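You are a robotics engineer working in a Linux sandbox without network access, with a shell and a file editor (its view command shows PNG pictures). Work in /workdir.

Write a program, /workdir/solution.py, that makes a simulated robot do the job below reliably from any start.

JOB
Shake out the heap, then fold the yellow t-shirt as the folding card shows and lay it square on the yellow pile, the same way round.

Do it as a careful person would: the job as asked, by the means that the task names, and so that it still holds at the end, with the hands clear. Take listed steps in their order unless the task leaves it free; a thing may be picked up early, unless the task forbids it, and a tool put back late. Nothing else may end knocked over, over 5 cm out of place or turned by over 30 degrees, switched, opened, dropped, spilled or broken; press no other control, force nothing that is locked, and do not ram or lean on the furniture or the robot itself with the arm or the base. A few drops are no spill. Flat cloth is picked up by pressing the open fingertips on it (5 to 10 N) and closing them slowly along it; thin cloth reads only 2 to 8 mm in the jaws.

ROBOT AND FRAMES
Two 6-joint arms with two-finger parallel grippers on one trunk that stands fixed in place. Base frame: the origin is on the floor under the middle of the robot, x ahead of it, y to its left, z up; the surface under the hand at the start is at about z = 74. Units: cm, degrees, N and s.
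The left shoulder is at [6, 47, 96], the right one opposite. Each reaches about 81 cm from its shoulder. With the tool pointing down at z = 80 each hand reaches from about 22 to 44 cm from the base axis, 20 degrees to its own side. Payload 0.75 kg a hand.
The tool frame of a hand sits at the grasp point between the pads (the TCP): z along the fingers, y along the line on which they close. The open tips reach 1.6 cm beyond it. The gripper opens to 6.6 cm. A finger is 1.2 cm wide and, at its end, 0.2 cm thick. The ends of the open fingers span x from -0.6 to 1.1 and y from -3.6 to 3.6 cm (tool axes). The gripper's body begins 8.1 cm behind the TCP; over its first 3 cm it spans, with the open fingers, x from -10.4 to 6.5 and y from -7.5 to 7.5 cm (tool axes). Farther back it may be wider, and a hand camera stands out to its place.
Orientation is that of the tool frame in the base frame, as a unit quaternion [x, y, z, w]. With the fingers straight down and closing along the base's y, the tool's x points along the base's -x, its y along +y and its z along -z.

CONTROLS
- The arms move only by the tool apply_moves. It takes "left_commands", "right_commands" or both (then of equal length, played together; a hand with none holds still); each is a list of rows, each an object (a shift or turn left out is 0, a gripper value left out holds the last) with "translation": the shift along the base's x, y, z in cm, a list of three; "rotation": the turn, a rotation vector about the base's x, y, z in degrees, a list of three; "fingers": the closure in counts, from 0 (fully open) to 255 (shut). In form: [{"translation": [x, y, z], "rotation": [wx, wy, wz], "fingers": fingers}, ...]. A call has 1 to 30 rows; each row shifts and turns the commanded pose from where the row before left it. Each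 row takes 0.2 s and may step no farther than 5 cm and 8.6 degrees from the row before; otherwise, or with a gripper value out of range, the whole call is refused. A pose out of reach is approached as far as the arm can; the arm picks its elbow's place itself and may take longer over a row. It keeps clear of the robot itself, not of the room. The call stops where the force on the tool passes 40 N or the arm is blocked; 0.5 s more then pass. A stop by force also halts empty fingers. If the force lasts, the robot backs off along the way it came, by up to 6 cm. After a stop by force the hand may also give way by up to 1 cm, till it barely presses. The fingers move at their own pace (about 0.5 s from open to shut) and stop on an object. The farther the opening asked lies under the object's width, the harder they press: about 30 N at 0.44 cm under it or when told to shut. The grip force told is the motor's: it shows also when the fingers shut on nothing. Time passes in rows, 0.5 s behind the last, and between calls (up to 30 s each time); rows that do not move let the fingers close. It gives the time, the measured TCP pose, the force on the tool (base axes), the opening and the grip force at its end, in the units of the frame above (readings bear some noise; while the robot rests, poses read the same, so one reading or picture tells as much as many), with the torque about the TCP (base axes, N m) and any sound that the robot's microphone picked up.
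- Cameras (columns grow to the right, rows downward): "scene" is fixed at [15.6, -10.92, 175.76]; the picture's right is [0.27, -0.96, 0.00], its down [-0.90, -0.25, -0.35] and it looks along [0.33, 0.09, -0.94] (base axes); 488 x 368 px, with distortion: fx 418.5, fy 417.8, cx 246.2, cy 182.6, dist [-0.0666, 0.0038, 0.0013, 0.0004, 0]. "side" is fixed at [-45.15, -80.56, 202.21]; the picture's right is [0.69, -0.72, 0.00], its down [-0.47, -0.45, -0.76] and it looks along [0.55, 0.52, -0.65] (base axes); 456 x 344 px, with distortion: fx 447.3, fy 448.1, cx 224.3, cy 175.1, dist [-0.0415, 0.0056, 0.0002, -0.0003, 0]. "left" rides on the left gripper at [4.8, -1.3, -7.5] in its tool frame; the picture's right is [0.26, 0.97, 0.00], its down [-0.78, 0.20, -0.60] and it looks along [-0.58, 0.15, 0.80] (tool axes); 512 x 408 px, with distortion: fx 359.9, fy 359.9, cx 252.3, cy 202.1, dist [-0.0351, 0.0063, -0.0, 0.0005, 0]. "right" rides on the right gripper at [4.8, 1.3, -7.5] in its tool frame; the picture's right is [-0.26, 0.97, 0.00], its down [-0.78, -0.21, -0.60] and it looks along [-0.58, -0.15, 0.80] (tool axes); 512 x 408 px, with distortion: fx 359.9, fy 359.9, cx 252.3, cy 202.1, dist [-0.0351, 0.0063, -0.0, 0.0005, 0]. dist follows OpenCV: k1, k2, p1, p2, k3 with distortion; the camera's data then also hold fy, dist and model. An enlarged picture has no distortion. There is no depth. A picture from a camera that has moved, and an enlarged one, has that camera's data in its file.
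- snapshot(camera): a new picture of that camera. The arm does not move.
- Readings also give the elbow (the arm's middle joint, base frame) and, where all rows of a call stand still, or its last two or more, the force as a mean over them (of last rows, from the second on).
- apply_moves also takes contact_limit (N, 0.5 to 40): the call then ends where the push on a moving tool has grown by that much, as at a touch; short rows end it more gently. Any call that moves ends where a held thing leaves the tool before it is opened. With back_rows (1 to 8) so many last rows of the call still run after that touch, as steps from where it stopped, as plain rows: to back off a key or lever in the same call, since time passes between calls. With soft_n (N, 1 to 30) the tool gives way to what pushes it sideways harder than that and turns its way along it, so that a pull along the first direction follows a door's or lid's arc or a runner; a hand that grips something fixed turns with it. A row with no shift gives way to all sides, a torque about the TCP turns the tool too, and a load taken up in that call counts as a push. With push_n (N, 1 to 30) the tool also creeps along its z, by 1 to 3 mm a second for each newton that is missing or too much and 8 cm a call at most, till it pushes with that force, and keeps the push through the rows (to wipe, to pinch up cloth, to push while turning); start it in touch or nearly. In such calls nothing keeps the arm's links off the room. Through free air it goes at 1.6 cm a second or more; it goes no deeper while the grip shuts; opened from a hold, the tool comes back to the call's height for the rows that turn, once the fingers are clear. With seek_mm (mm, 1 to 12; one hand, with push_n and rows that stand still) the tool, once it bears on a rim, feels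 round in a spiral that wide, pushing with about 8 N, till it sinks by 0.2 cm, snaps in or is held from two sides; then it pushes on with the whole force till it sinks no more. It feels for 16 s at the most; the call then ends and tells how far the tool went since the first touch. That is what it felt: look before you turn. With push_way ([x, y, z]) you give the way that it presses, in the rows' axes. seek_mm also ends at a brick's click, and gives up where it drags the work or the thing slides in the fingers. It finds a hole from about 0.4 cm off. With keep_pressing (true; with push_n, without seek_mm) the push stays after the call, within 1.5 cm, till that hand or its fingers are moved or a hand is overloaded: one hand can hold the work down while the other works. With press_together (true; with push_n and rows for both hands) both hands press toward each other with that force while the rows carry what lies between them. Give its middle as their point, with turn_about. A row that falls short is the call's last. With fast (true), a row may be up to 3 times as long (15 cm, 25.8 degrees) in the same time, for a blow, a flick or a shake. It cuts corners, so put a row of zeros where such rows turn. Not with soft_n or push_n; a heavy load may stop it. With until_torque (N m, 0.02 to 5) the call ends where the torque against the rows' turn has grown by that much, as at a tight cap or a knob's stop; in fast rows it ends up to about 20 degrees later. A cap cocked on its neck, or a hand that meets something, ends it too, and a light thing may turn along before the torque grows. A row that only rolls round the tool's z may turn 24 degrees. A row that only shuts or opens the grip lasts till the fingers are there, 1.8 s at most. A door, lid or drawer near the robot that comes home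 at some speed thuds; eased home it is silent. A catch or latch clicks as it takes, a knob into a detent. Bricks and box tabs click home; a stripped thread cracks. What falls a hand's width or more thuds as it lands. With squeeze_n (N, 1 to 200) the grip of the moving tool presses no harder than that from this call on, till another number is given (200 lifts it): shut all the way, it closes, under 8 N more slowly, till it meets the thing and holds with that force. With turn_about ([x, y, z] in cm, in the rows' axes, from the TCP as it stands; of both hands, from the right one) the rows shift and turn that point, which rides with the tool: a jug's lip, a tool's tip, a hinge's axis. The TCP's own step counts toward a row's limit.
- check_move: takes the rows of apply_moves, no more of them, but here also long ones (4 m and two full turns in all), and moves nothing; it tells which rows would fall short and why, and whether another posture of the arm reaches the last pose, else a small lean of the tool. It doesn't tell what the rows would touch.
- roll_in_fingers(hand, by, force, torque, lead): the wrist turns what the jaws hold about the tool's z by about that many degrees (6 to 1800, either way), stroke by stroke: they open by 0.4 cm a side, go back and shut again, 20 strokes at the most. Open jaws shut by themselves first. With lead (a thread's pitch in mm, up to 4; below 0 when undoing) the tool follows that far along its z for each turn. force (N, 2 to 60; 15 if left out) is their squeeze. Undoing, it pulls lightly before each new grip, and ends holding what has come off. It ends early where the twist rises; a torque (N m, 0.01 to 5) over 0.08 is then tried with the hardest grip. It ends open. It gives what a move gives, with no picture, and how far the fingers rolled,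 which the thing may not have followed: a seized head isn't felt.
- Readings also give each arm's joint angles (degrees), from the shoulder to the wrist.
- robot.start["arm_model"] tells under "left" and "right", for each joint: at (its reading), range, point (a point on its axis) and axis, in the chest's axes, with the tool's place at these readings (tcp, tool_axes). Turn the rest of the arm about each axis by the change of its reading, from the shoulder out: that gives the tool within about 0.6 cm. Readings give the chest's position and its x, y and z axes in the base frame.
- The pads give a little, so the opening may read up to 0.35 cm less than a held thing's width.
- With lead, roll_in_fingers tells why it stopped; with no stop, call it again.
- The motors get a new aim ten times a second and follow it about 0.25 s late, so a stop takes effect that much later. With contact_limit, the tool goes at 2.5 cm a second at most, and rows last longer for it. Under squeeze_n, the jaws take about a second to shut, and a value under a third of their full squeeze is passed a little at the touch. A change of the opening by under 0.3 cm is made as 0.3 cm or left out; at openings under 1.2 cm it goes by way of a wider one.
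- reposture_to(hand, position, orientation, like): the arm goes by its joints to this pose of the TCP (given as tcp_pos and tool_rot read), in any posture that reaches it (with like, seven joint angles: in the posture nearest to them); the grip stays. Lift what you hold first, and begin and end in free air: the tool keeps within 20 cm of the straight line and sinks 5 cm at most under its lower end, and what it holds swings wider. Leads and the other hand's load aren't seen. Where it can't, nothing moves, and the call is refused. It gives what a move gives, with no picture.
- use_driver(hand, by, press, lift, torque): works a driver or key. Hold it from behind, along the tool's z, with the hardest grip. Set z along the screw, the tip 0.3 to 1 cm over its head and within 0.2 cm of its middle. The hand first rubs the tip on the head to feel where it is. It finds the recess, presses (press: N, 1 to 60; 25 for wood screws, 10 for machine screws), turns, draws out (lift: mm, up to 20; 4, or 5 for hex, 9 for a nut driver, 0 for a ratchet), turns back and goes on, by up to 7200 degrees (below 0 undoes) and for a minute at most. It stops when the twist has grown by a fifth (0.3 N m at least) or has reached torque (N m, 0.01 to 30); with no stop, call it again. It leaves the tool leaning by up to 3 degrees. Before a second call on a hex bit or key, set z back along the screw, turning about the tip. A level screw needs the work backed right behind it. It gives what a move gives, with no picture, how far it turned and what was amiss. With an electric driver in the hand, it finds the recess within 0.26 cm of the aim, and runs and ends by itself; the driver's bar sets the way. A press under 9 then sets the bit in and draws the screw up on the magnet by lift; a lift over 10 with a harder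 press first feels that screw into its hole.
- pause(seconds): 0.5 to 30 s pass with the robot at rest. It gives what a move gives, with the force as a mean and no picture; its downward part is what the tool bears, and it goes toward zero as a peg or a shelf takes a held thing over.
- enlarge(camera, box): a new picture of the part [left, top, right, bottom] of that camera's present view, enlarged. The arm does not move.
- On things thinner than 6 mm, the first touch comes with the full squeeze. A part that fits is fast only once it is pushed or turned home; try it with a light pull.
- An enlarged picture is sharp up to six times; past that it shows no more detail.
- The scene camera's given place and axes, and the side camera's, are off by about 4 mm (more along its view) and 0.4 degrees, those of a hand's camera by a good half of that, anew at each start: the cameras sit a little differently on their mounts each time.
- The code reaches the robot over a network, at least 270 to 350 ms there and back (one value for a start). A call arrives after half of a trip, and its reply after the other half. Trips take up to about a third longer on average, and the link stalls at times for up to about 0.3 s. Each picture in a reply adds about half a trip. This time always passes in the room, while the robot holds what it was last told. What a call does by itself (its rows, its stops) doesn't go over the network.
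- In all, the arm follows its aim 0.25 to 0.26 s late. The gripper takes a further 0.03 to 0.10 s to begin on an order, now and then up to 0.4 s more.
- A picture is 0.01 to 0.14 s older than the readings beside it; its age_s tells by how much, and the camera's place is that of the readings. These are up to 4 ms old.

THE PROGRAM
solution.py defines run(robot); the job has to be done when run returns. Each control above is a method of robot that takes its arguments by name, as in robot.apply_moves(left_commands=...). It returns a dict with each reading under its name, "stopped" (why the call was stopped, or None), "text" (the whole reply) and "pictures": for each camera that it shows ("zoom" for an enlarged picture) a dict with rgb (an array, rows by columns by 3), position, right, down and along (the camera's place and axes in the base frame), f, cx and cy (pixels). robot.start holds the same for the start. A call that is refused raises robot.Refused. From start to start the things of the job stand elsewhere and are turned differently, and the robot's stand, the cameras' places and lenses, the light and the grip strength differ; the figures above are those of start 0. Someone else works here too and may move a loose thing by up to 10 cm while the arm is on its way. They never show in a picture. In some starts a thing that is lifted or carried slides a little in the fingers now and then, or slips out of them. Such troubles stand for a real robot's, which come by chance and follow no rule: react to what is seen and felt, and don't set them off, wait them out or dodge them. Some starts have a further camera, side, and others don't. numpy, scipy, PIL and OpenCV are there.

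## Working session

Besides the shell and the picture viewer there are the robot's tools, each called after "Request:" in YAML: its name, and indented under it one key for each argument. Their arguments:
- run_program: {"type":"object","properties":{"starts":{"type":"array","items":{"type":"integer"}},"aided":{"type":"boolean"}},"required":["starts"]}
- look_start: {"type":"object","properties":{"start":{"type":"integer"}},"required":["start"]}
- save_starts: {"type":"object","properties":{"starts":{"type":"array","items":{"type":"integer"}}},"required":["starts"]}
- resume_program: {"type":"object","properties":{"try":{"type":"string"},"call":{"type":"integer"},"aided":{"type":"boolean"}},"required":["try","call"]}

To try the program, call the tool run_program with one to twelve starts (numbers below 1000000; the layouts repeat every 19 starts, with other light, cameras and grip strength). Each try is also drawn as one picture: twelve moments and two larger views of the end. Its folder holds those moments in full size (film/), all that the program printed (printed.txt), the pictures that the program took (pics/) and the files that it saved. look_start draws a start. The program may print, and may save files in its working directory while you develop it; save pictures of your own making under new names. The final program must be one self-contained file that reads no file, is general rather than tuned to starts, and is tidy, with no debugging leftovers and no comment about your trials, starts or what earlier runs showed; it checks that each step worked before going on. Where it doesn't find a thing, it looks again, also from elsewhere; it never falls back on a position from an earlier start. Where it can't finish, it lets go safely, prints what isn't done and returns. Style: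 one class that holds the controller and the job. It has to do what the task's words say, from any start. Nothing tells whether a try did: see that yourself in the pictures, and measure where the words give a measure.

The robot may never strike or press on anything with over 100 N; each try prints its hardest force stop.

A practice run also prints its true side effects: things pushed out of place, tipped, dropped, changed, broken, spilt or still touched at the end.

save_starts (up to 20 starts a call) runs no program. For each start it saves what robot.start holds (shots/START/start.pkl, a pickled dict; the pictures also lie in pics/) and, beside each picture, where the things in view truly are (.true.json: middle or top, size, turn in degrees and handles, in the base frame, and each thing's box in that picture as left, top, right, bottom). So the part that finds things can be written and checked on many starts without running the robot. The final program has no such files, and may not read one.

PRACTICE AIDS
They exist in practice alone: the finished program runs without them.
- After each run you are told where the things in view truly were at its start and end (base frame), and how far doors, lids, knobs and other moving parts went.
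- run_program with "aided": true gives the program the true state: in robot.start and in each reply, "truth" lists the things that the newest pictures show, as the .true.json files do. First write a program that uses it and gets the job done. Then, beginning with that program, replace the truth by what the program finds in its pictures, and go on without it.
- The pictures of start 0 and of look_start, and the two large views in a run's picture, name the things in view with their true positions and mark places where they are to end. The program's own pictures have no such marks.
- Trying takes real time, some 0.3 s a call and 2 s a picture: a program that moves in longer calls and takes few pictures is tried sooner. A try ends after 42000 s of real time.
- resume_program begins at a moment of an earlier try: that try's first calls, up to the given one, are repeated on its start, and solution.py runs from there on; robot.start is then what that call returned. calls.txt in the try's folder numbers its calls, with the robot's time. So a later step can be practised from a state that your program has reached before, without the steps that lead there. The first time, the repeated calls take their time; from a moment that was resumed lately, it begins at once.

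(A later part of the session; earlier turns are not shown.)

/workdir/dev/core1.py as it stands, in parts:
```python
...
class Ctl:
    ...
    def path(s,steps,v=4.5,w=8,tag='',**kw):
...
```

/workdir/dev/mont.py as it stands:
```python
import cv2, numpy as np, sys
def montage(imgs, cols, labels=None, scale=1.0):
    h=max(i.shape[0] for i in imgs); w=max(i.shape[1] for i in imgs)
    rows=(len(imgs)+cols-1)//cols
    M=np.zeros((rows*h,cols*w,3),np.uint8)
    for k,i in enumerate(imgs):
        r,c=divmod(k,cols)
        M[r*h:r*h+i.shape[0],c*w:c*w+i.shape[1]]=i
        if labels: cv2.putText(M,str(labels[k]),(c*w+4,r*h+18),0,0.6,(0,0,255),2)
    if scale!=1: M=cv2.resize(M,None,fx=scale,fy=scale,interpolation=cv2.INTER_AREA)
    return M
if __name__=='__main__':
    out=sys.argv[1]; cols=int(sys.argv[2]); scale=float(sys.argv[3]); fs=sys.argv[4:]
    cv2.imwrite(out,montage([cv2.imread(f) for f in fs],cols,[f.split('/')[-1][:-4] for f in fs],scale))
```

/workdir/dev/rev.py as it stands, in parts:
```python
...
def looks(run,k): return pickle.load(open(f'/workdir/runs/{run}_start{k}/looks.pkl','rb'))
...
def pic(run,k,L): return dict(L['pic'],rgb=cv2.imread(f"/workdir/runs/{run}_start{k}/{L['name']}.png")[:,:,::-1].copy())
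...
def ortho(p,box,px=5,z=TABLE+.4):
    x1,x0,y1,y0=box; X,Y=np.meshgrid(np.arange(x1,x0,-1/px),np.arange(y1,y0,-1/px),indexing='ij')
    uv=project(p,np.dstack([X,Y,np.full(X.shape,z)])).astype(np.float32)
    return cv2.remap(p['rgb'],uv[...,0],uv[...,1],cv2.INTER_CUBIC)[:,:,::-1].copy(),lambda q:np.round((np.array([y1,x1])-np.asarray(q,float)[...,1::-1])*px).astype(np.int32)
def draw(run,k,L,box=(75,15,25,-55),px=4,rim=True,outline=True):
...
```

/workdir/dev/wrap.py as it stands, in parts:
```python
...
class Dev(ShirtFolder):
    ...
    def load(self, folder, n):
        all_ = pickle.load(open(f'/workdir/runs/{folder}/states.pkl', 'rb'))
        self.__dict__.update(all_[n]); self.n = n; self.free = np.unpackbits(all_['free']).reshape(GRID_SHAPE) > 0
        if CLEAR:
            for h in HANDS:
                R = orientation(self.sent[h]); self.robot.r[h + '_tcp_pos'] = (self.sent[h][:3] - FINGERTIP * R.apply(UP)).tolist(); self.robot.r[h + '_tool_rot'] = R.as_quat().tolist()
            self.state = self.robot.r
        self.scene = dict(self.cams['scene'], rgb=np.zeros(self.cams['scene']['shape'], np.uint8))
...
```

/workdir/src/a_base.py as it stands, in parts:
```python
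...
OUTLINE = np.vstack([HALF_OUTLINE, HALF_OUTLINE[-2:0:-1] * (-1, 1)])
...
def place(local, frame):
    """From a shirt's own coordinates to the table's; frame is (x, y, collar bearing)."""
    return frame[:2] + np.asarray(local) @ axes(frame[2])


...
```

View /workdir/tmp/a.png

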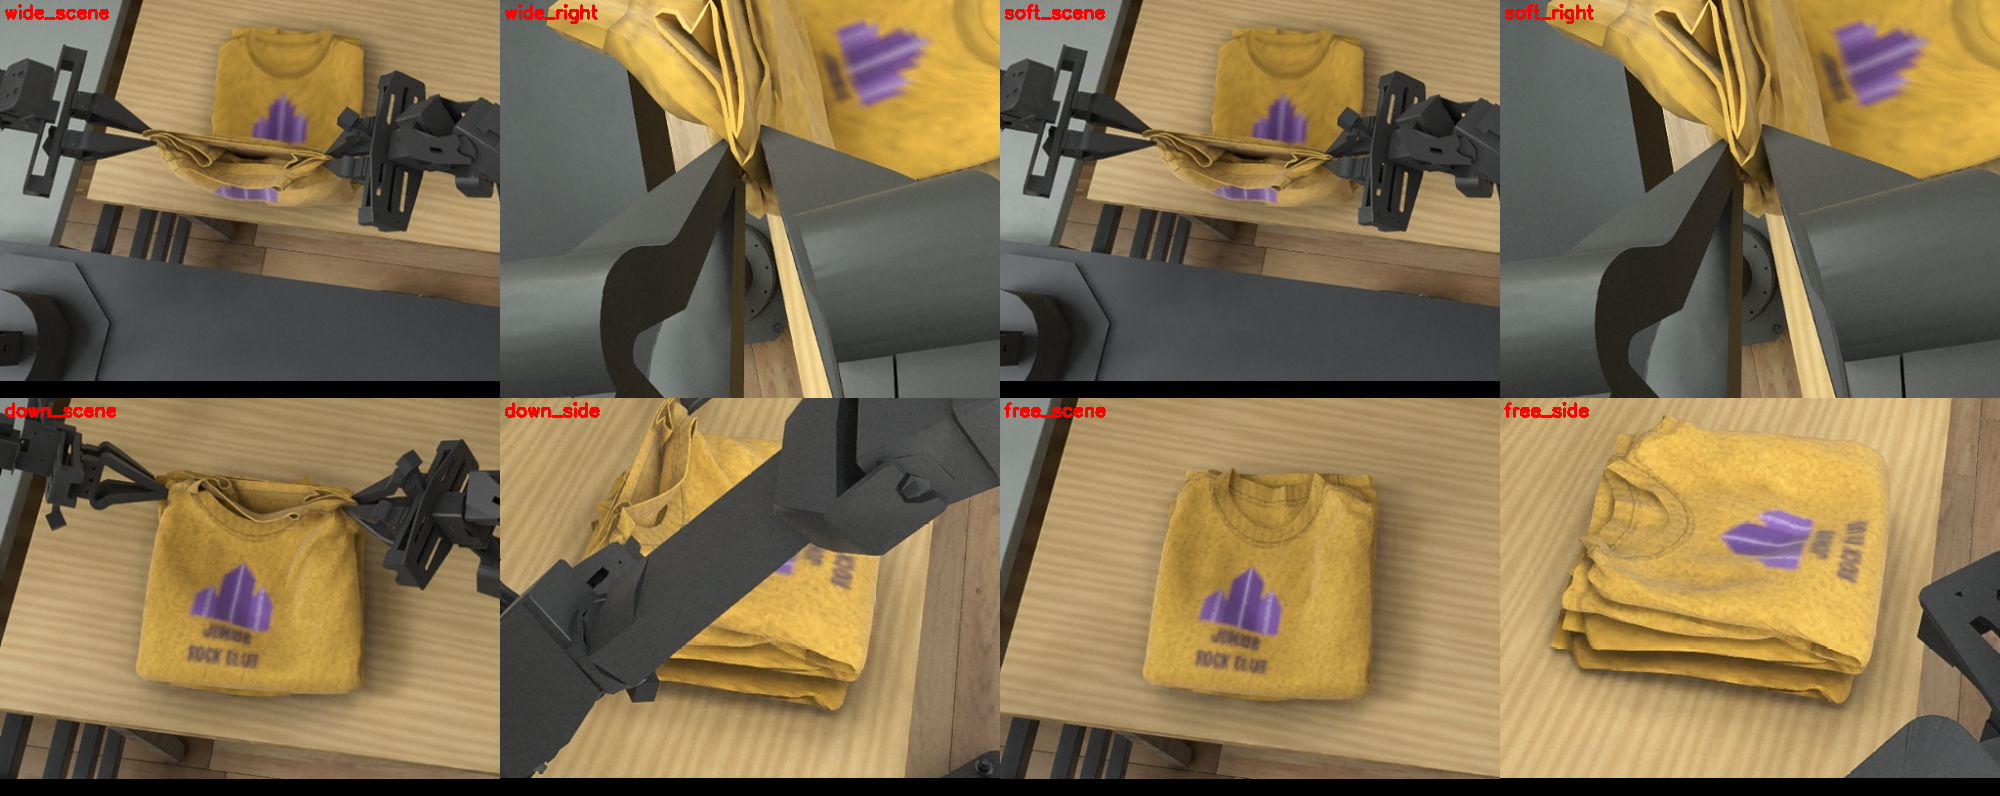

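```bash
cd /workdir; ls runs | sed 's/_start.*//' | uniq -c | tr '\n' ';'; echo; PX=3.4 COLS=7 python dev/rev.py 013 'lay_face'; for k in 0 1 2 3 5 6 8 9 11 15 17 26; do echo "-- $k: $(grep -E 'variant' runs/013_start$k/log.txt | cut -c1-70)"; grep -E "^==|gap|open (True|False)|!!" runs/013_start$k/log.txt | grep -vE "survey|calibrate" | sed 's/== //; s/call.*wall/w/; s/ t .*//' | cut -c1-60 | tr '\n' ';' | cut -c1-700; echo; done
```

```text
      1 002;      1 003;      6 004;      6 006;      3 007;     12 008;      2 009;     12 010;      1 011;     12 012;     12 013;      1 014;      1 015;      1 016;      1 017;      1 018;      1 019;      1 020;      1 021;      1 022;      1 023;      1 024;      1 025;      1 026;      1 027;      1 028;      1 029;      1 030;      1 031;      1 032;      1 033;      1 034;      1 035;      1 036;      1 037;      1 038;
68
-- 0: variant {'UNWIND': -135, 'SLANT': 0, 'DRAG': 3, 'SLACK': 1.5, 'NEAR': 
take_loose_corner w 83;hang_and_trail w 204;hang_and_drape w 1058;lay_face_down w 2063;lay_flat w 2063;  gap 32 {'left': [-0.3, -2.1], 'right': [-1.0, -1.0]};  open True area 1340 flat 0.66 [42.2, -28.3, -88.8] {'left';lay_flat w 2745;  gap 33.6 {'left': [-1.2, -1.1], 'right': [-1.2, 0.2]};  open True area 1304 flat 0.69 [42.7, -22.5, -92.1] {'left';lay_flat w 3600;  gap 33.2 {'right': [-1.0, 0.8], 'left': [-1.4, -1.2]};  open True area 1324 flat 0.84 [39.4, -27.5, -92.1] {'right;fold_near_side w 3773;fold_far_side w 3996;fold_hem w 4324;stack w 4620;slide_pile w 4620;return_pile w 5137;slide_pile w 5138;end w 5222;

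-- 1: variant {'UNWIND': -90, 'SLANT': 6, 'DRAG': 3, 'SLACK': 1.5, 'NEAR': (
take_loose_corner w 87;hang_and_trail w 267;hang_and_drape w 990;lay_face_down w 1973;lay_flat w 1973;  gap 32 {'left': [2.2, -3.3], 'right': [-0.9, -1.2]};  open True area 1207 flat 0.4 [29.1, -25.6, -139.7] {'left';lay_flat w 3086;  gap 19.9 {'right': [-1.4, 0.6], 'left': [-1.8, -1.3]};  open False area 919 flat -1 [40.0, -31.4, -90.0] {'right':;hang_and_trail w 3446;hang_and_drape w 3927;lay_face_down w 4346;lay_flat w 4346;  gap 32 {'left': [-0.5, -2.2], 'right': [-1.0, -1.2]};  open False area 1312 flat -1 [40.0, -31.4, -90.0] {'left':;hang_and_trail w 4566;hang_and_drape w 4783;lay_face_down w 5074;lay_flat w 5074;  gap 32 {'left': [-0.1, -1.4], 'right': [0.1, -3.5]};  open True area 1

-- 2: variant {'UNWIND': 90, 'SLANT': 0, 'DRAG': 3, 'SLACK': 3, 'NEAR': (0, 
take_loose_corner w 88;hang_and_trail w 416;hang_and_drape w 1267;lay_face_down w 2055;lay_flat w 2055;  gap 32 {'left': [0.3, -1.8], 'right': [-1.2, -1.0]};  open True area 1197 flat 0.4 [39.9, -25.9, -72.1] {'left':;lay_flat w 2865;  gap 31.7 {'left': [-0.7, -0.9], 'right': [-1.4, 0.7]};  open True area 1362 flat 0.65 [45.4, -26.7, -86.7] {'left';lay_flat w 3287;  gap 32.2 {'left': [-0.9, -0.3], 'right': [-1.2, 0.9]};  open True area 1365 flat 0.63 [43.0, -23.3, -92.6] {'left';fold_near_side w 3485;fold_far_side w 3676;fold_hem w 3982;!! EXPECT a hand did not get where it was sent;!! AGAIN a hand did not get where it was sent;end w 4451;

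-- 3: variant {'UNWIND': -135, 'SLANT': 6, 'DRAG': 3, 'SLACK': 3, 'NEAR': (0
take_loose_corner w 77;hang_and_trail w 242;hang_and_drape w 1124;lay_face_down w 1881;lay_flat w 1881;  gap 32 {'left': [1.5, -1.7], 'right': [-1.5, -1.0]};  open True area 1285 flat 0.69 [38.1, -26.8, -86.6] {'left';lay_flat w 2997;  gap 31.6 {'left': [-1.2, -0.9], 'right': [-1.6, 0.9]};  open True area 1408 flat 0.99 [42.3, -28.2, -94.3] {'left';lay_flat w 3334;  gap 31.8 {'left': [-1.4, -0.9], 'right': [-1.3, 0.8]};  open True area 1309 flat 0.71 [40.1, -28.8, -93.7] {'left';fold_near_side w 3596;fold_far_side w 3888;fold_hem w 4120;stack w 4451;slide_pile w 4451;return_pile w 5019;slide_pile w 5021;end w 5184;

-- 5: variant {'UNWIND': -90, 'SLANT': 0, 'DRAG': 3, 'SLACK': 4.5, 'NEAR': (
take_loose_corner w 74;hang_and_trail w 383;hang_and_drape w 1159;lay_face_down w 2082;lay_flat w 2082;  gap 32 {'left': [0.2, -1.2], 'right': [-1.8, -0.1]};  open True area 1085 flat 0.52 [38.9, -15.9, -75.0] {'left';lay_flat w 2833;  gap 24.4 {'left': [-0.9, -1.2], 'right': [-1.0, 0.7]};  open True area 1070 flat 0.66 [43.2, -15.3, -88.6] {'left';lay_flat w 3299;  gap 28.5 {'left': [-0.6, -1.6], 'right': [-1.1, 0.8]};  open True area 1035 flat 0.64 [43.7, -20.7, -88.5] {'left';fold_near_side w 3497;fold_far_side w 3839;!! EXPECT a side did not fold along its line;fold_hem w 4116;stack w 4410;slide_pile w 4410;!! EXPECT a move was stopped (stopped in row 1 (left hand): ;!! AGAIN a move was 

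-- 6: variant {'UNWIND': 90, 'SLANT': 6, 'DRAG': 3, 'SLACK': 4.5, 'NEAR': (0
take_loose_corner w 82;hang_and_trail w 414;hang_and_drape w 1277;lay_face_down w 2092;lay_flat w 2092;  gap 32 {'left': [-1.1, -1.9], 'right': [-0.5, -1.2]};  open True area 1303 flat 0.6 [40.9, -26.9, -90.8] {'left':;lay_flat w 2867;  gap 30.0 {'left': [-0.5, -1.3], 'right': [-1.2, 0.5]};  open True area 1212 flat 0.45 [43.0, -21.9, -86.8] {'left';lay_flat w 3245;  gap 27.7 {'left': [-1.0, -1.0], 'right': [-1.1, 0.9]};  open True area 1057 flat 0.51 [41.8, -22.4, -90.4] {'left';fold_near_side w 3452;fold_far_side w 3669;!! EXPECT a side did not fold along its line;fold_hem w 4041;!! EXPECT a hand did not get where it was sent;!! AGAIN a hand did not get where it was sent;end w 4292;

-- 8: variant {'UNWIND': -135, 'SLANT': 0, 'DRAG': 7, 'SLACK': 1.5, 'NEAR': 
take_loose_corner w 81;hang_and_trail w 431;hang_and_drape w 1210;lay_face_down w 2124;lay_flat w 2124;  gap 32 {'left': [-0.4, -1.6], 'right': [-1.4, -0.8]};  open True area 1317 flat 0.65 [43.6, -28.7, -81.5] {'left';lay_flat w 2723;  gap 33.0 {'left': [-1.2, -1.0], 'right': [-1.2, 1.0]};  open True area 1206 flat 0.39 [43.5, -19.8, -88.0] {'left';fold_near_side w 2920;fold_far_side w 3102;fold_hem w 3407;stack w 4016;slide_pile w 4016;!! EXPECT a hand did not get where it was sent;!! AGAIN a hand did not get where it was sent;end w 4584;

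-- 9: variant {'UNWIND': -90, 'SLANT': 6, 'DRAG': 7, 'SLACK': 1.5, 'NEAR': (
take_loose_corner w 75;hang_and_trail w 224;hang_and_drape w 1055;lay_face_down w 1825;lay_flat w 1825;  gap 32 {'left': [-0.6, -2.2], 'right': [-1.3, -1.1]};  open True area 1397 flat 0.76 [41.4, -32.1, -89.9] {'left';lay_flat w 2733;  gap 32.6 {'left': [-0.9, -1.7], 'right': [-1.1, 0.6]};  open True area 1440 flat 1.0 [44.0, -31.9, -91.3] {'left':;!! AGAIN the fingers did not catch the cloth;end w 3884;

-- 11: variant {'UNWIND': 90, 'SLANT': 0, 'DRAG': 7, 'SLACK': 3, 'NEAR': (0, 
take_loose_corner w 83;hang_and_trail w 210;hang_and_drape w 1061;lay_face_down w 1987;lay_flat w 1987;  gap 32 {'left': [0.1, -1.9], 'right': [-1.7, -0.6]};  open True area 1306 flat 0.56 [41.0, -27.8, -81.3] {'left';lay_flat w 2772;  gap 31.8 {'left': [-1.1, -0.8], 'right': [-1.0, 0.9]};  open True area 1391 flat 0.64 [46.2, -29.0, -85.7] {'left';lay_flat w 3571;  gap 31.6 {'right': [-1.3, 0.5], 'left': [-2.3, -1.8]};  open True area 1264 flat 0.51 [39.8, -24.0, -92.6] {'right;fold_near_side w 3743;fold_far_side w 3927;fold_hem w 4300;stack w 4568;slide_pile w 4568;!! EXPECT a hand did not get where it was sent;!! AGAIN a hand did not get where it was sent;end w 5055;

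-- 15: variant {'UNWIND': -135, 'SLANT': 6, 'DRAG': 7, 'SLACK': 3, 'NEAR': (0
take_loose_corner w 76;hang_and_trail w 431;hang_and_drape w 1103;lay_face_down w 1881;lay_flat w 1881;  gap 32 {'left': [0.5, -1.7], 'right': [-1.5, -0.8]};  open True area 1151 flat 0.45 [40.7, -24.7, -77.3] {'left';lay_flat w 2679;  gap 23.0 {'left': [-1.1, -1.0], 'right': [-1.4, 0.4]};  open False area 1028 flat -1 [40.0, -28.9, -90.0] {'left':;hang_and_trail w 3040;hang_and_drape w 3456;lay_face_down w 4039;lay_flat w 4039;  gap 32 {'left': [1.1, -1.8], 'right': [-1.4, -0.7]};  open True area 1301 flat 0.64 [38.1, -23.2, -87.7] {'left';lay_flat w 4458;  gap 26.2 {'left': [-0.6, -1.3], 'right': [-1.4, 0.4]};  open True area 982 flat 0.46 [41.4, -28.2, -93.1] {'left':;fold_near_side w 459

-- 17: variant {'UNWIND': -90, 'SLANT': 0, 'DRAG': 7, 'SLACK': 4.5, 'NEAR': (
take_loose_corner w 82;hang_and_trail w 245;hang_and_drape w 1118;lay_face_down w 2080;lay_flat w 2080;  gap 32 {'left': [0.4, -1.9], 'right': [-1.4, -1.2]};  open True area 1126 flat 0.64 [43.2, -28.0, -79.0] {'left';lay_flat w 2839;  gap 29.3 {'left': [-0.8, -1.6], 'right': [-1.3, 1.0]};  open True area 1238 flat 0.5 [44.7, -18.1, -87.8] {'left':;lay_flat w 3184;  gap 30.1 {'left': [-1.3, -0.8], 'right': [-1.1, 1.2]};  open True area 1093 flat 0.58 [41.5, -21.2, -94.2] {'left';fold_near_side w 3427;fold_far_side w 3677;!! EXPECT a side of the shirt is not to be seen;!! AGAIN a side of the shirt is not to be seen;end w 3790;

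-- 26: variant {'UNWIND': 90, 'SLANT': 6, 'DRAG': 7, 'SLACK': 4.5, 'NEAR': (0
take_loose_corner w 82;hang_and_trail w 1036;hang_and_drape w 1957;lay_face_down w 2793;lay_flat w 2793;  gap 32 {'left': [-0.7, -2.4], 'right': [-0.9, -0.9]};  open True area 1420 flat 0.86 [39.1, -19.9, -97.7] {'left';lay_flat w 3369;  gap 30.6 {'left': [-1.2, -1.0], 'right': [-1.1, 0.1]};  open True area 1241 flat 0.4 [44.8, -10.9, -91.6] {'left':;fold_near_side w 3590;fold_far_side w 3788;fold_hem w 4141;!! EXPECT a corner of the shirt is out of reach;!! AGAIN a corner of the shirt is out of reach;end w 4142;
```

View /workdir/tmp/a.png

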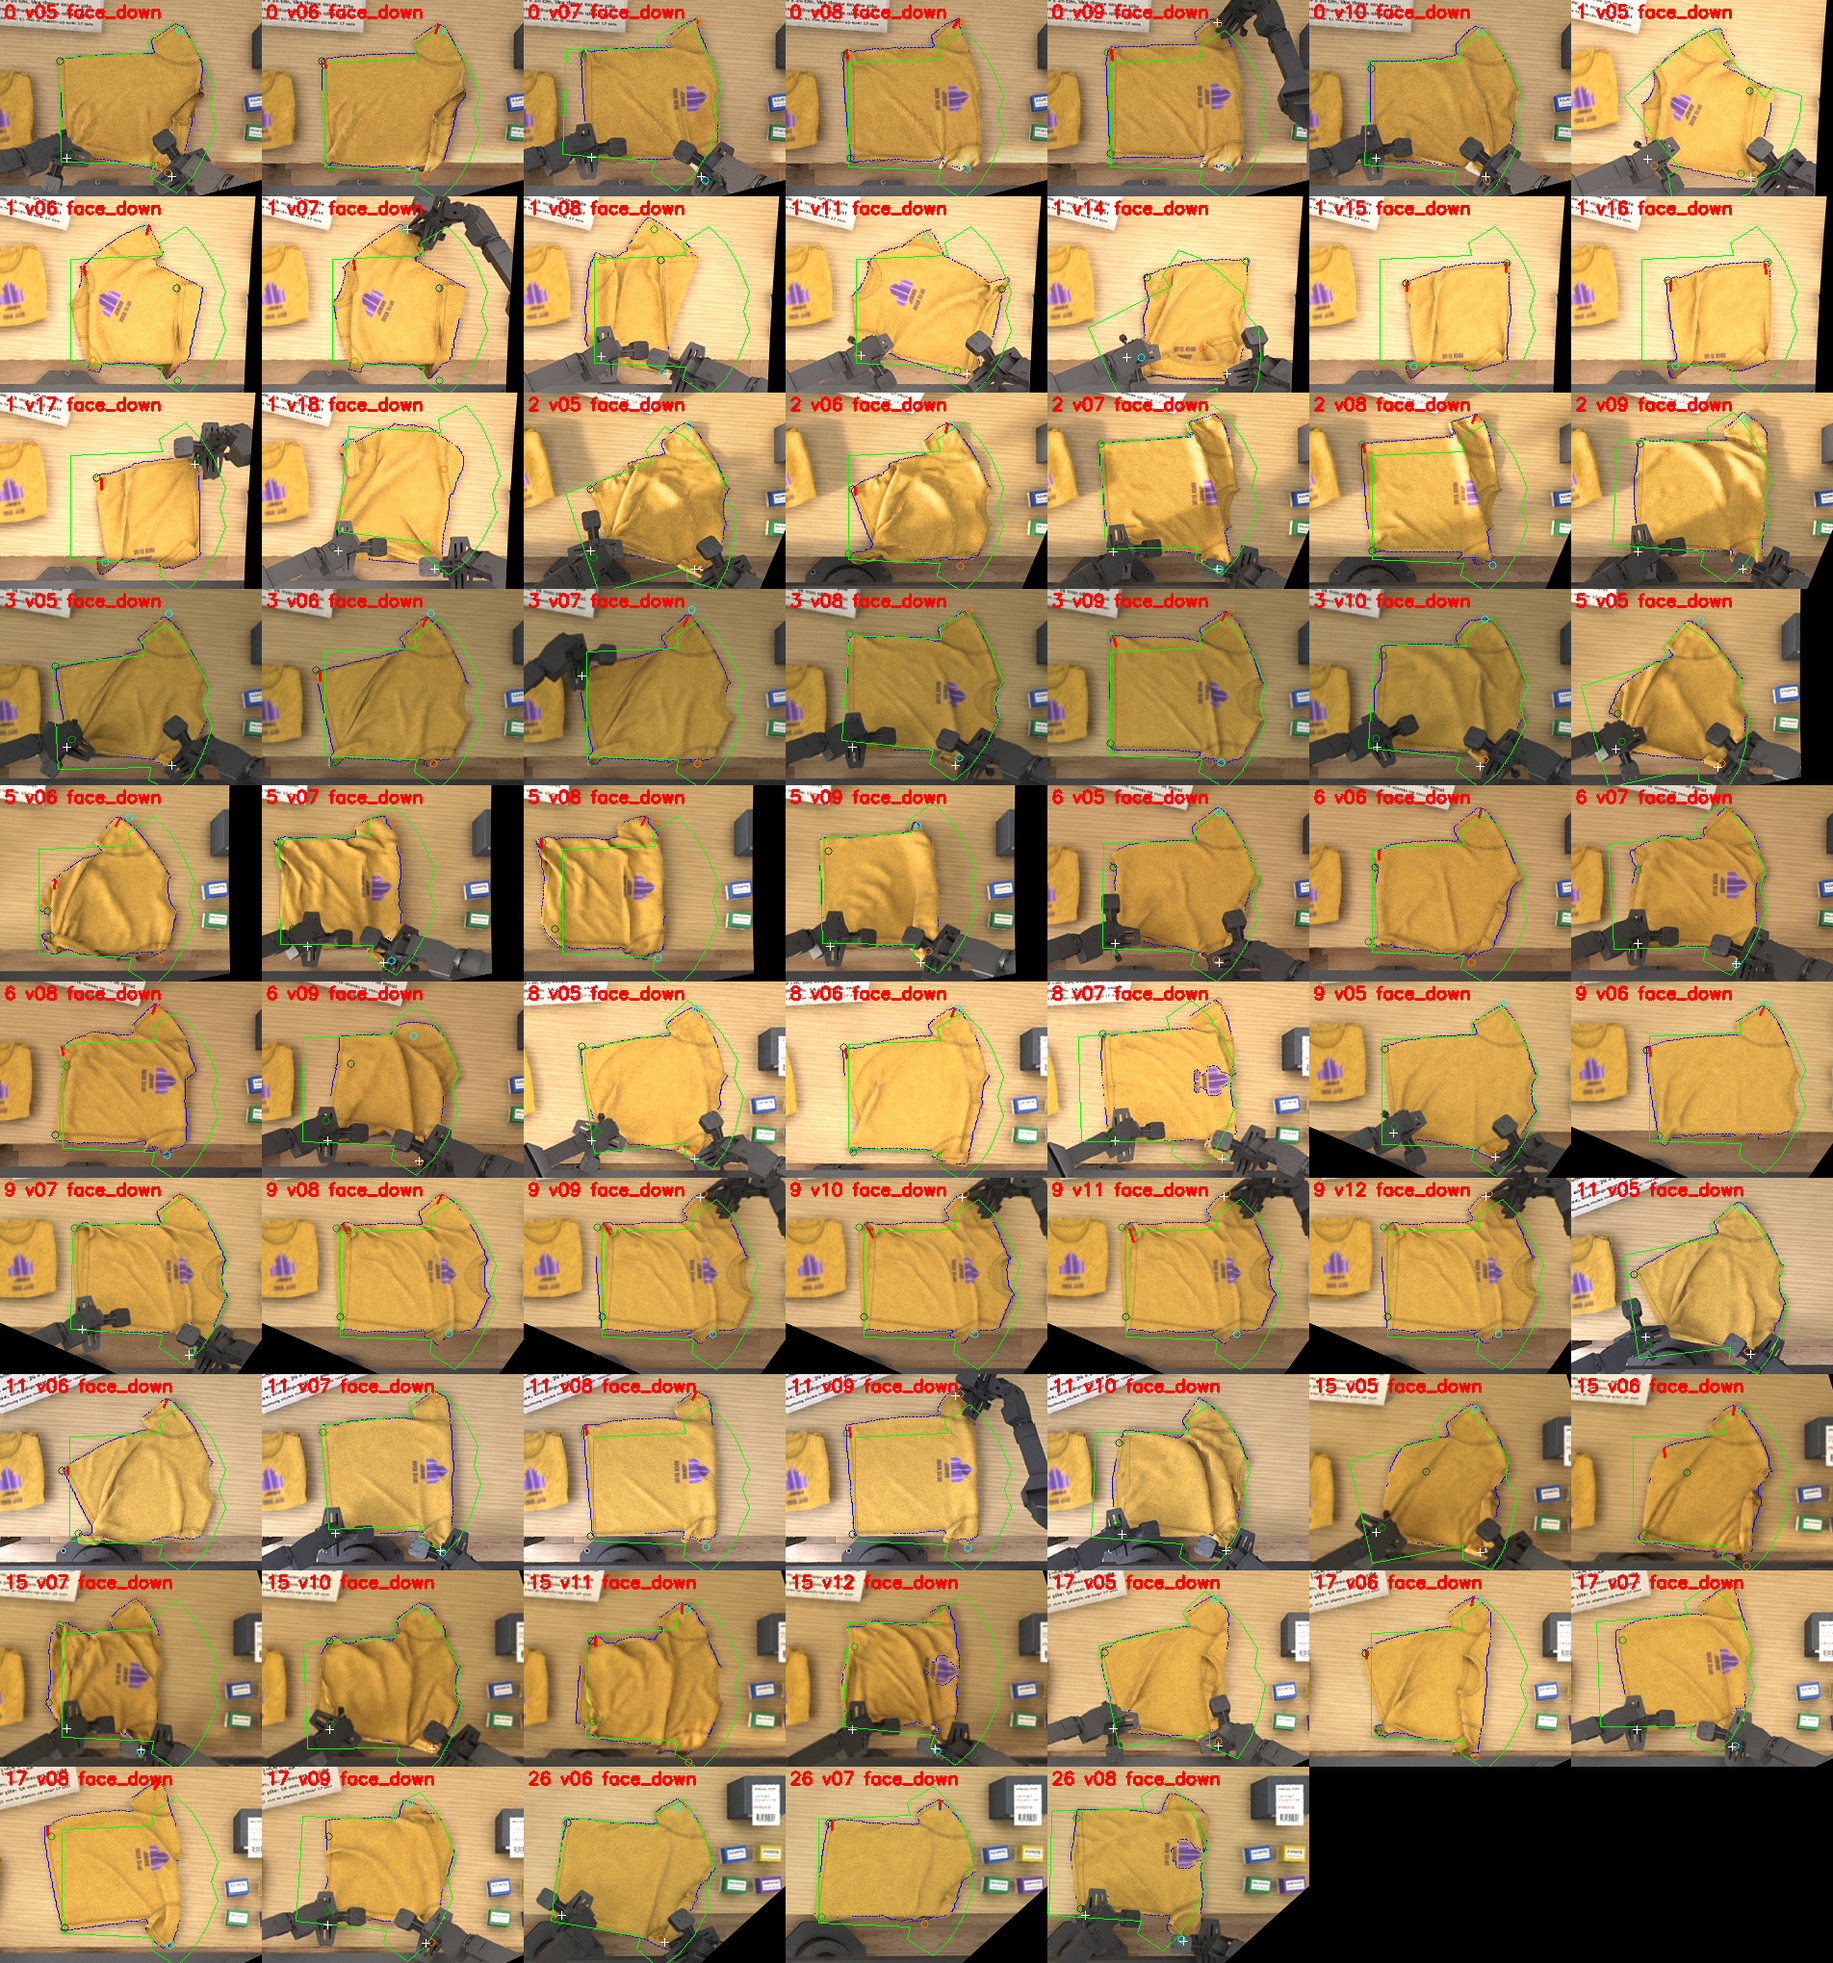

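```bash
cd /workdir; cp src/b_job.py dev/b_job_v2b.py; grep -E "scoop|widths|spots|further|edge|refit" runs/023_start3/log.txt runs/028_start3/log.txt runs/020_start3/log.txt | cut -c1-200; grep -A2 -E "^\[" runs/020_start3/log.txt | sed 's/ *left joints allow.*//' | cut -c1-150 | head -30; python - <<'EOF'
import json,numpy as np
for k in range(19):
    T=json.load(open(f'/workdir/shots/{k}/pics/000_scene.true.json'))['things']
    s=[t for t in T if t['name']=='yellow t-shirt']
    c=[t for t in T if 'card' in t['name']]
    p=[t for t in T if t['name'].startswith('folded')]
    print(k, s[0]['centre'] if s else None, np.round([np.min(s[0]['corners'],0)[:2],np.max(s[0]['corners'],0)[:2]]).tolist() if s else None, 'pile',[(q['centre'][:2],q.get('yaw_deg',q.get('turn'))) for q in p], 'card',[(q['centre'][:2],q.get('yaw_deg')) for q in c])
print(p[0])
EOF
```

```text
runs/023_start3/log.txt:  refit [36.3, -27.8, -90.3] 1.0
runs/023_start3/log.txt:  edge -1 [10.4, 9.5] {}
runs/023_start3/log.txt:  spots [15.9, -35.0] [25.8, -0.5] {'left': [13.9, -33.7], 'right': [23.3, -0.8]}
runs/023_start3/log.txt:  scoop {'left': [50.4, 5.8, 74.0, -2.9, -20.0, -89.9], 'right': [59.6, -27.1, 74.0, -0.6, 10.0, 93.4]} {'left': 3.6, 'right': 3.6}
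runs/023_start3/log.txt:  widths [0.2, 0.27] {'left': [0.7, 0.1], 'right': [0.6, -0.1]}
runs/023_start3/log.txt:  edge 1 [11.0, 11.6] {'left': [6.0, -33.8], 'right': [1.2, -0.7]}
runs/023_start3/log.txt:  further [2.15233771 1.66800014]
runs/023_start3/log.txt:  edge 1 [10.0, 10.9] {}
runs/023_start3/log.txt:  edge -1 [10.4, 9.3] {}
runs/028_start3/log.txt:  spots {'left': [7.7, -33.0], 'right': [-8.3, -31.8]} mid [-0.3, 0.8] shoulder 11.0
runs/028_start3/log.txt:  scoop {'left': [44.1, 5.2, 74.0, -4.1, -7.0, -0.6], 'right': [28.1, 4.0, 74.0, 6.3, -6.7, 2.6]} {'left': 4.0, 'right': 4.0}
runs/028_start3/log.txt:  widths [0.58, 0.48] {'left': [0.1, 0.5], 'right': [0.1, 0.5]}
runs/020_start3/log.txt:  widths [0.31, 0.54]
runs/020_start3/log.txt:  refit [36.3, -27.6, -90.4] 1.0
runs/020_start3/log.txt:  edge -1 [10.4, 8.7] {'left': [-7.7, -33.3], 'right': [-6.8, 9.4]}
runs/020_start3/log.txt:  refit [36.3, -27.8, -90.2] 1.0
runs/020_start3/log.txt:  edge -1 [10.4, 9.5] {}
[90] start 10r wall 4 t 178.7  
     l [55.7, 5.7, 76.1, 27.7, -7.0, -3.3] err [0.2, 1.1, 0.0] F [1.3, -1.2, 0.3] w 4.96 q [44, 60, 0, 52, -22, 45, 54]
     r [53.6, -38.0, 76.7, -0.6, 3.6, 11.4] err [-0.1, -0.7, 0.6] F [1.7, 0.8, 0.1] w 3.47 q [10, 42, 0, 81, 2, 55, -2]
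[91] start 5r push wall 73 t 185.3  
     l [55.6, 4.2, 74.4, 30.3, -9.2, -3.7] err [0.2, 0.6, -0.7] F [-2.6, 4.2, 6.9] w 0.31 q [46, 62, 0, 52, -26, 40, 58]
     r [53.6, -37.1, 74.1, -0.7, 4.0, 11.6] err [-0.3, -0.4, -0.6] F [-4.0, -0.9, 7.8] w 0.54 q [11, 45, 0, 81, 2, 52, -2]
--
[92] start 11r wall 101 t 188.6  
     l [61.2, 4.7, 114.4, 54.4, -41.6, -3.6] err [0.2, -0.1, -2.9] F [2.3, -3.0, -1.4] w 0.31 q [38, 32, 0, 51, -2, 29, 35]
     r [71.0, -34.9, 114.8, 57.0, 11.0, 12.1] err [0.5, 0.5, -2.5] F [3.1, 2.9, 0.9] w 0.27 q [11, 30, 0, 48, 0, 42, -1]
[95] start 18r wall 141 t 194.0  
     l [28.9, 5.8, 75.0, 0.2, 1.4, -4.0] err [-0.1, 1.1, -0.8] F [2.5, -4.1, -0.7] w 0.27 q [61, 42, 0, 85, -4, 54, 60]
     r [29.4, -36.9, 76.5, 0.9, -0.1, 11.9] err [0.4, -0.5, 0.7] F [0.6, 1.1, 1.0] w 0.27 q [24, 11, 0, 140, -3, 26, 15]
--
[99] start 5r push wall 181 t 198.1  
     l [29.1, 5.1, 75.1, 0.3, 1.1, -3.8] err [0.0, 1.5, -1.0] F [-0.3, 1.9, -0.1] w 4.45 q [61, 43, 0, 83, -4, 55, 60]
     r [28.7, -36.6, 74.8, 0.3, -0.3, 11.7] err [0.1, -0.6, 0.2] F [0.9, -0.4, -0.6] w 4.45 q [25, 14, 0, 141, -4, 22, 17]
[100] start 6r wall 198 t 200.3  
     l [29.0, 5.1, 81.1, -0.1, 2.3, -3.3] err [-0.0, 1.6, -0.4] F [-0.5, 1.0, -0.9] w 3.47 q [62, 37, 0, 80, -4, 65, 60]
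     r [28.0, -36.9, 81.3, -0.4, -0.7, 11.7] err [-0.6, -0.9, 0.1] F [-1.0, -0.6, -1.9] w 3.47 q [26, 0, 0, 140, -3, 38, 16]
[101] start 7r wall 200 t 202.7  
     l [19.5, 62.7, 105.2, -0.0, 0.2, 46.8] err [-0.4, 0.7, 1.2] F [-1.3, -0.4, -0.6] w 3.47 q [-46, -28, 0, 115, -3, 93, 1]
     r [20.1, -66.1, 104.2, -0.4, -0.1, -53.8] err [0.2, -0.1, 0.2] F [-1.1, 0.8, -1.0] w 3.47 q [-50, -22, 0, 113, -3, 87, 4]
0 [40.8, -9.1, 77.5] [[30.0, -18.0], [50.0, 3.0]] pile [([40.5, 24.6], None), ([41.7, 25.4], None)] card [([73.0, 14.4], None)]
1 [46.6, -0.7, 77.5] [[35.0, -7.0], [56.0, 10.0]] pile [([46.7, 21.5], None), ([47.8, 22.8], None)] card []
2 [42.2, -2.9, 77.5] [[32.0, -13.0], [51.0, 9.0]] pile [([51.0, 27.2], None), ([52.0, 28.5], None)] card []
3 [44.9, -8.4, 77.5] [[33.0, -17.0], [55.0, 4.0]] pile [([40.7, 22.7], None), ([41.9, 23.5], None)] card []
4 [39.3, -1.8, 77.5] [[28.0, -11.0], [49.0, 11.0]] pile [([37.4, 36.2], None), ([38.6, 37.1], None)] card [([67.6, 3.0], None)]
5 [41.0, 1.0, 77.5] [[29.0, -6.0], [50.0, 12.0]] pile [([46.2, 42.4], None), ([47.1, 42.8], None)] card [([79.0, 29.4], None)]
6 [47.6, -6.5, 77.5] [[36.0, -12.0], [57.0, 4.0]] pile [([43.3, 25.6], None), ([44.3, 26.1], None)] card []
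7 [44.1, 7.4, 77.5] [[33.0, -2.0], [54.0, 20.0]] pile [([52.7, 39.7], None), ([53.7, 39.2], None)] card []
8 [35.3, -5.7, 77.5] [[25.0, -15.0], [45.0, 7.0]] pile [([44.0, 32.8], None), ([45.1, 34.1], None)] card [([75.4, 21.9], None)]
9 [48.5, -10.9, 77.5] [[37.0, -20.0], [58.0, 1.0]] pile [([50.2, 18.7], None), ([51.4, 19.7], None)] card []
10 [38.4, -1.9, 77.5] [[26.0, -10.0], [48.0, 10.0]] pile [([46.0, 30.7], None), ([46.7, 31.5], None)] card []
11 [46.3, -10.3, 77.5] [[35.0, -19.0], [56.0, 2.0]] pile [([44.8, 21.5], None), ([46.0, 22.7], None)] card [([76.3, 7.4], None)]
12 [43.2, 12.0, 77.5] [[31.0, 5.0], [53.0, 24.0]] pile [([39.4, 39.2], None), ([40.3, 39.5], None)] card [([70.9, 28.2], None)]
13 [54.0, 15.1, 77.5] [[43.0, 11.0], [63.0, 24.0]] pile [([37.8, 33.4], None), ([37.7, 35.1], None)] card [([65.2, 48.2], None)]
14 [48.4, -2.7, 77.5] [[36.0, -10.0], [58.0, 9.0]] pile [([46.1, 20.3], None), ([47.3, 21.4], None)] card []
15 [42.9, -1.2, 77.5] [[31.0, -9.0], [52.0, 11.0]] pile [([38.8, 27.7], None), ([40.0, 28.6], None)] card []
16 [49.2, 9.1, 77.5] [[37.0, 3.0], [58.0, 20.0]] pile [([44.1, 31.8], None), ([45.3, 32.7], None)] card [([73.7, 20.7], None)]
17 [39.3, -3.4, 77.5] [[28.0, -12.0], [49.0, 9.0]] pile [([38.4, 34.9], None), ([39.4, 34.5], None)] card [([69.3, 21.8], None)]
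18 [39.7, 5.2, 77.5] [[28.0, -3.0], [49.0, 17.0]] pile [([47.5, 33.4], None), ([48.5, 33.7], None)] card []
{'name': 'folded yellow t-shirt', 'centre': [47.5, 33.4, 77.1], 'size': [21.5, 24.4, 2.1], 'yaw': -112.0, 'tilt': 0, 'foot_top_z': [76.1, 78.1], 'box': [137, 151, 232, 256]}
```

```bash
cd /workdir; grep -hE "look v0[89]" runs/013_start3/log.txt | cut -c1-200; grep -hE "look v0[78]" runs/013_start9/log.txt | cut -c1-200; grep -hE "  look|own" runs/020_start3/log.txt runs/023_start3/log.txt runs/028_start3/log.txt | cut -c1-200; python - <<'EOF'
import sys; sys.path.insert(0,'dev')
from rev import *
ims=[]
for run,names in (('013',['v09']),('020',['v02','v03']),('023',['v03'])):
    for L in looks(run,3):
        if L['name'][:3] in names:
            L['frame']=np.array([42.3,-28.2,-94.3]) if run=='013' else np.array([36.3,-27.8,-90.2]); L['name_']=L['name']
            o=draw(run,3,L,box=(72,15,14,-46),px=11); _,c=ortho(pic(run,3,L),(72,15,14,-46),11)
            cv2.polylines(o,[c(place(OUTLINE,L['frame']))],True,(0,255,0),1); cv2.circle(o,tuple(c(np.array(L['T']['neck'][:2])).tolist()),4,(0,0,255),1); ims.append(o)
cv2.imwrite('tmp/a.png',montage(ims,2,['']*4))
EOF
```

```text
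  look v08_lay_face_down 85 T [[61.6, 5.6, 74.2], [27.6, 5.2, 74.9], [23.4, -28.0, 80.8], [68.8, -31.0, 74.1]] neck [41.8, -39.8, 74.2] open 0.93 top 82.3 pile [39.6, 22.9, 1.0]
  look v09_lay_face_down 88 T [[61.6, 5.6, 74.2], [27.8, 5.8, 74.6], [22.0, -27.8, 66.9], [68.8, -31.0, 74.1]] neck [41.9, -40.1, 74.2] open 0.93 top 76.0 pile [39.6, 23.0, 1.5]
  look v07_lay_face_down 78 T [[59.7, 2.4, 75.6], [32.4, 1.0, 74.8], [22.0, -33.4, 77.8], [69.8, -30.2, 74.1]] neck [44.8, -42.8, 74.2] open 0.89 top 79.2 pile [49.8, 18.5, 3.0]
  look v08_lay_face_down 81 T [[59.7, 2.4, 75.5], [32.5, 1.1, 74.9], [27.6, -32.2, 65.4], [69.8, -30.2, 74.1]] neck [44.9, -42.9, 74.2] open 0.88 top 77.1 pile [49.8, 18.5, 3.0]
  look v01_start 89 T [[61.6, 5.6, 74.2], [27.8, 5.8, 74.6], [22.0, -27.8, 66.9], [68.8, -31.0, 74.1]] neck [41.9, -40.1, 74.2] open 0.93 top 76.0 pile [39.6, 22.9, 1.0]
  own {'left': (11, np.float64(-33.629686954464965)), 'right': (11.5, np.float64(8.24614336189191))}
  look v02_start 96 T [[33.5, 6.6, 75.2], [52.4, 7.6, 74.4], [63.0, -28.4, 74.1], [41.7, -31.8, 74.5]] neck [37.6, -39.1, 74.5] open 0.71 top 77.9 pile [39.6, 22.9, 1.0]
  look v03_start 102 T [[33.9, 6.0, 75.0], [52.3, 7.6, 74.4], [63.0, -28.4, 74.1], [41.7, -31.8, 74.5]] neck [37.9, -39.3, 74.2] open 0.72 top 76.9 pile [39.6, 22.9, 1.0]
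  look v01_start 103 T [[33.9, 6.0, 75.0], [52.3, 7.6, 74.4], [63.0, -28.4, 74.1], [41.7, -31.8, 74.5]] neck [37.9, -39.3, 74.2] open 0.72 top 76.9 pile [39.6, 22.9, 1.5]
  look v02_start 107 T [[33.9, 6.2, 75.0], [44.2, 7.2, 76.9], [38.5, -28.9, 79.3], [41.9, -31.6, 74.5]] neck [38.3, -39.1, 74.2] open 0.55 top 79.9 pile [39.6, 22.9, 1.5]
  look v03_start 113 T [[33.8, 6.2, 75.0], [42.1, 7.2, 75.6], [35.9, -28.6, 76.2], [41.9, -31.6, 74.5]] neck [38.3, -39.1, 74.2] open 0.53 top 76.9 pile [39.6, 23.0, 1.5]
  look v01_start 114 T [[33.8, 6.2, 75.0], [42.1, 7.2, 75.6], [35.9, -28.6, 76.2], [41.9, -31.6, 74.5]] neck [38.3, -39.1, 74.2] open 0.53 top 76.9 pile [39.6, 22.9, 1.5]
  look v02_start 118 T [[36.1, 19.9, 95.2], [45.6, 22.5, 96.0], [38.3, -2.4, 76.1], [44.1, -5.9, 74.5]] neck [40.0, -13.1, 74.3] open 0.43 top 96.1 pile [39.6, 22.9, 1.5]
  look v03_start 123 T [[37.1, -11.4, 75.3], [46.7, -12.2, 75.6], [38.0, -2.8, 75.7], [44.1, -5.9, 74.5]] neck [40.0, -13.2, 74.3] open 0.27 top 78.9 pile [39.6, 22.9, 1.0]
```

View /workdir/tmp/a.png

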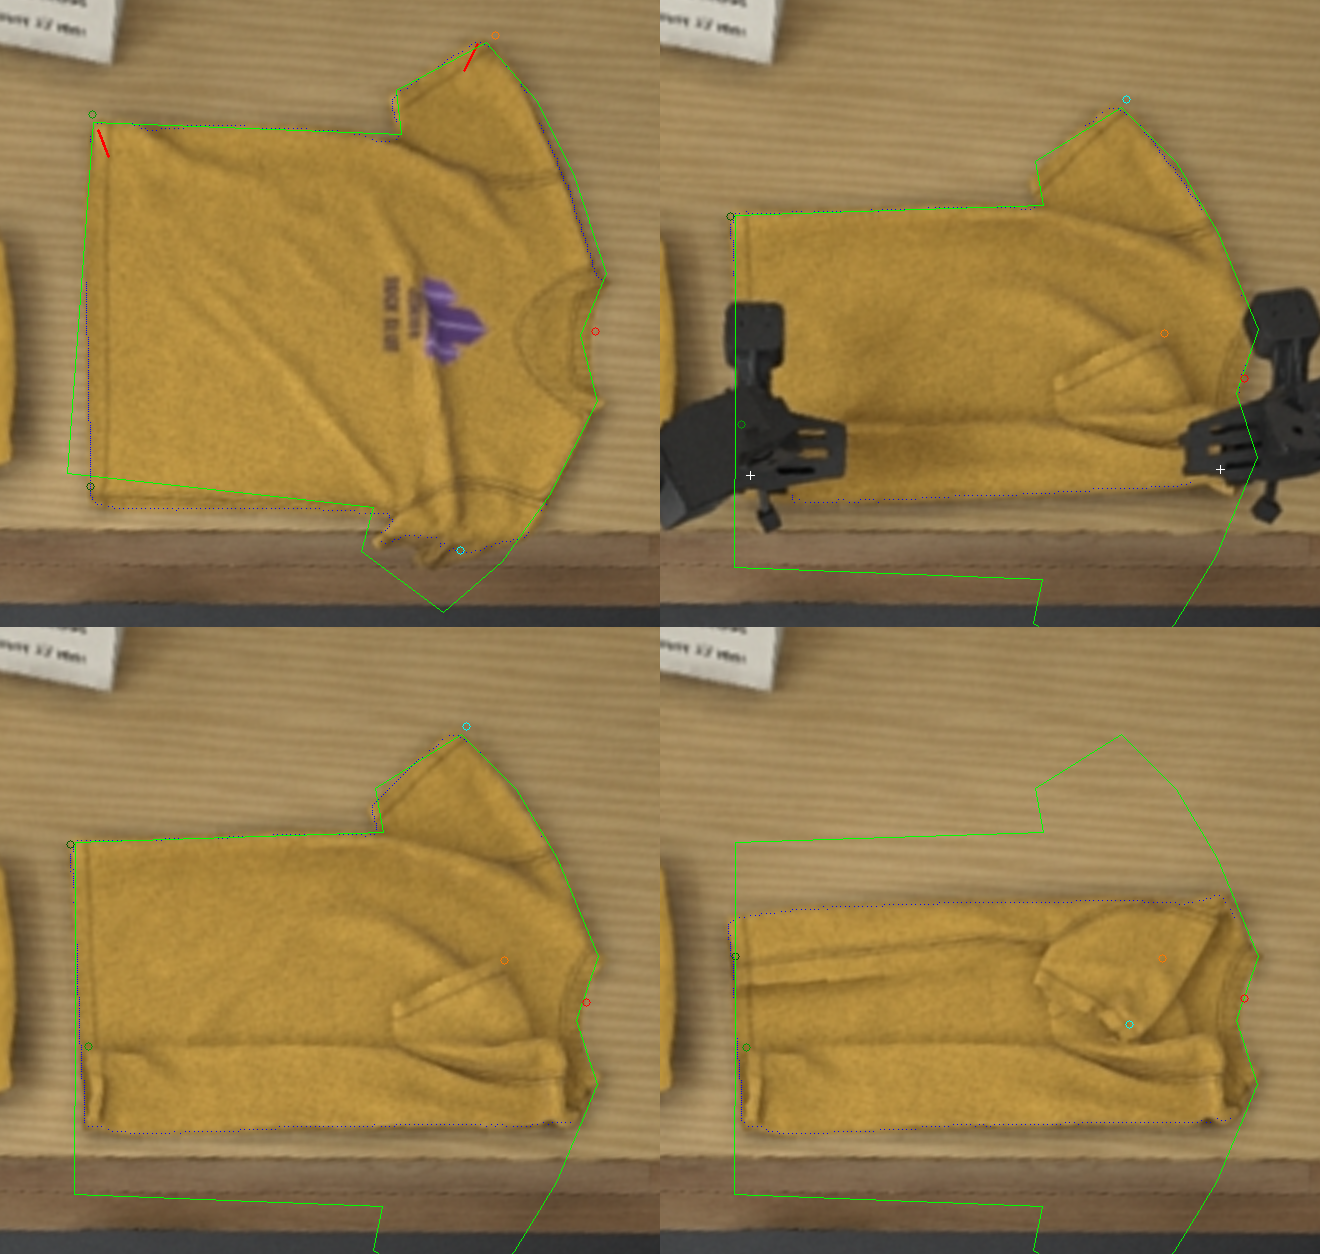

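```bash
cd /workdir; python - <<'EOF'
import sys,cv2,glob; sys.path.insert(0,'dev'); from mont import montage
fs=sorted(glob.glob('runs/020_start3/z_*.png'),key=__import__('os').path.getmtime)
ims=[cv2.imread(f) for f in fs]
ims=[cv2.resize(i,None,fx=620/max(i.shape[:2]),fy=620/max(i.shape[:2])) for i in ims]
cv2.imwrite('tmp/a.png',montage(ims,3,[f[16:] for f in fs]))
EOF
ls runs/020_start3/film; sed -n '/^def unroll/,/^def shot/p' runs/020_start3/solution.py;  sed -n '/^def main/,$p' runs/020_start3/solution.py
```

```text
00_175s.png
01_175s.png
02_175s.png
03_175s.png
04_175s.png
05_185s.png
06_185s.png
07_194s.png
08_194s.png
09_203s.png
10_203s.png
11_205s.png
def unroll(d, ends, length, gap, drag=3, ahead=61):
    def stage(hanging, lift=0):
        pts = {h: at(ends[h] + (hanging + drag * min(hanging / 22, 1), 0), TABLE + 1.8 + hanging + lift) for h in HANDS}
        pts['left'][0] = min(pts['left'][0], ahead)
        left, right = (within_reach(h, np.r_[pts[h], 0, 0, 0])[:3] for h in HANDS)
        right[1] = left[1] - np.sqrt(gap ** 2 - (right - left)[0] ** 2 - (right - left)[2] ** 2)
        return {h: d.carrying(h, p) for h, p in zip(HANDS, (left, right))}
    d.move({**d.raised(HANDS, 5), 'speed': 3}, stage(length, 4), {}, speed=6)
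    d.closeup('hang', np.mean([d.aim[h][:2] for h in HANDS], 0), 30, TABLE + 22, ('scene', 'side'))
    stages = [stage(s) for s in np.linspace(length, 0, 25)]
    d.move({h: [p[h] for p in stages] for h in HANDS}, speed=4)
def shot(d, tag, half=29):
def main(d):
    begin(d, '013_start3', 88); d.lies_flat()
    own = {'left': (11, end_at(d, 11, -1) + 1.5), 'right': (11.5, end_at(d, 11.5, 1) - 0.9)}; say('  own', own)
    grab(d, {'left': d.aimed_pinches('left', place(own['left'], d.frame), d.frame[2] + 180, 5),
             'right': d.aimed_pinches('right', place(own['right'], d.frame), d.frame[2] + 15, 4)}, {'left': 5, 'right': 3.4})
    gap = norm((d.where('left') - d.where('right'))[:3]) - 0.3; say('  gap', gap)
    d.frame = np.array([d.edge + 13, -29.0, -90.0])
    unroll(d, {h: place((-8.0, own[h][1]), d.frame) for h in HANDS}, 37.5, gap, 4)
    shot(d, 'down'); refit(d); d.side_edge(-1)
    spread(d)
    shot(d, 'free'); refit(d); d.side_edge(-1)
```

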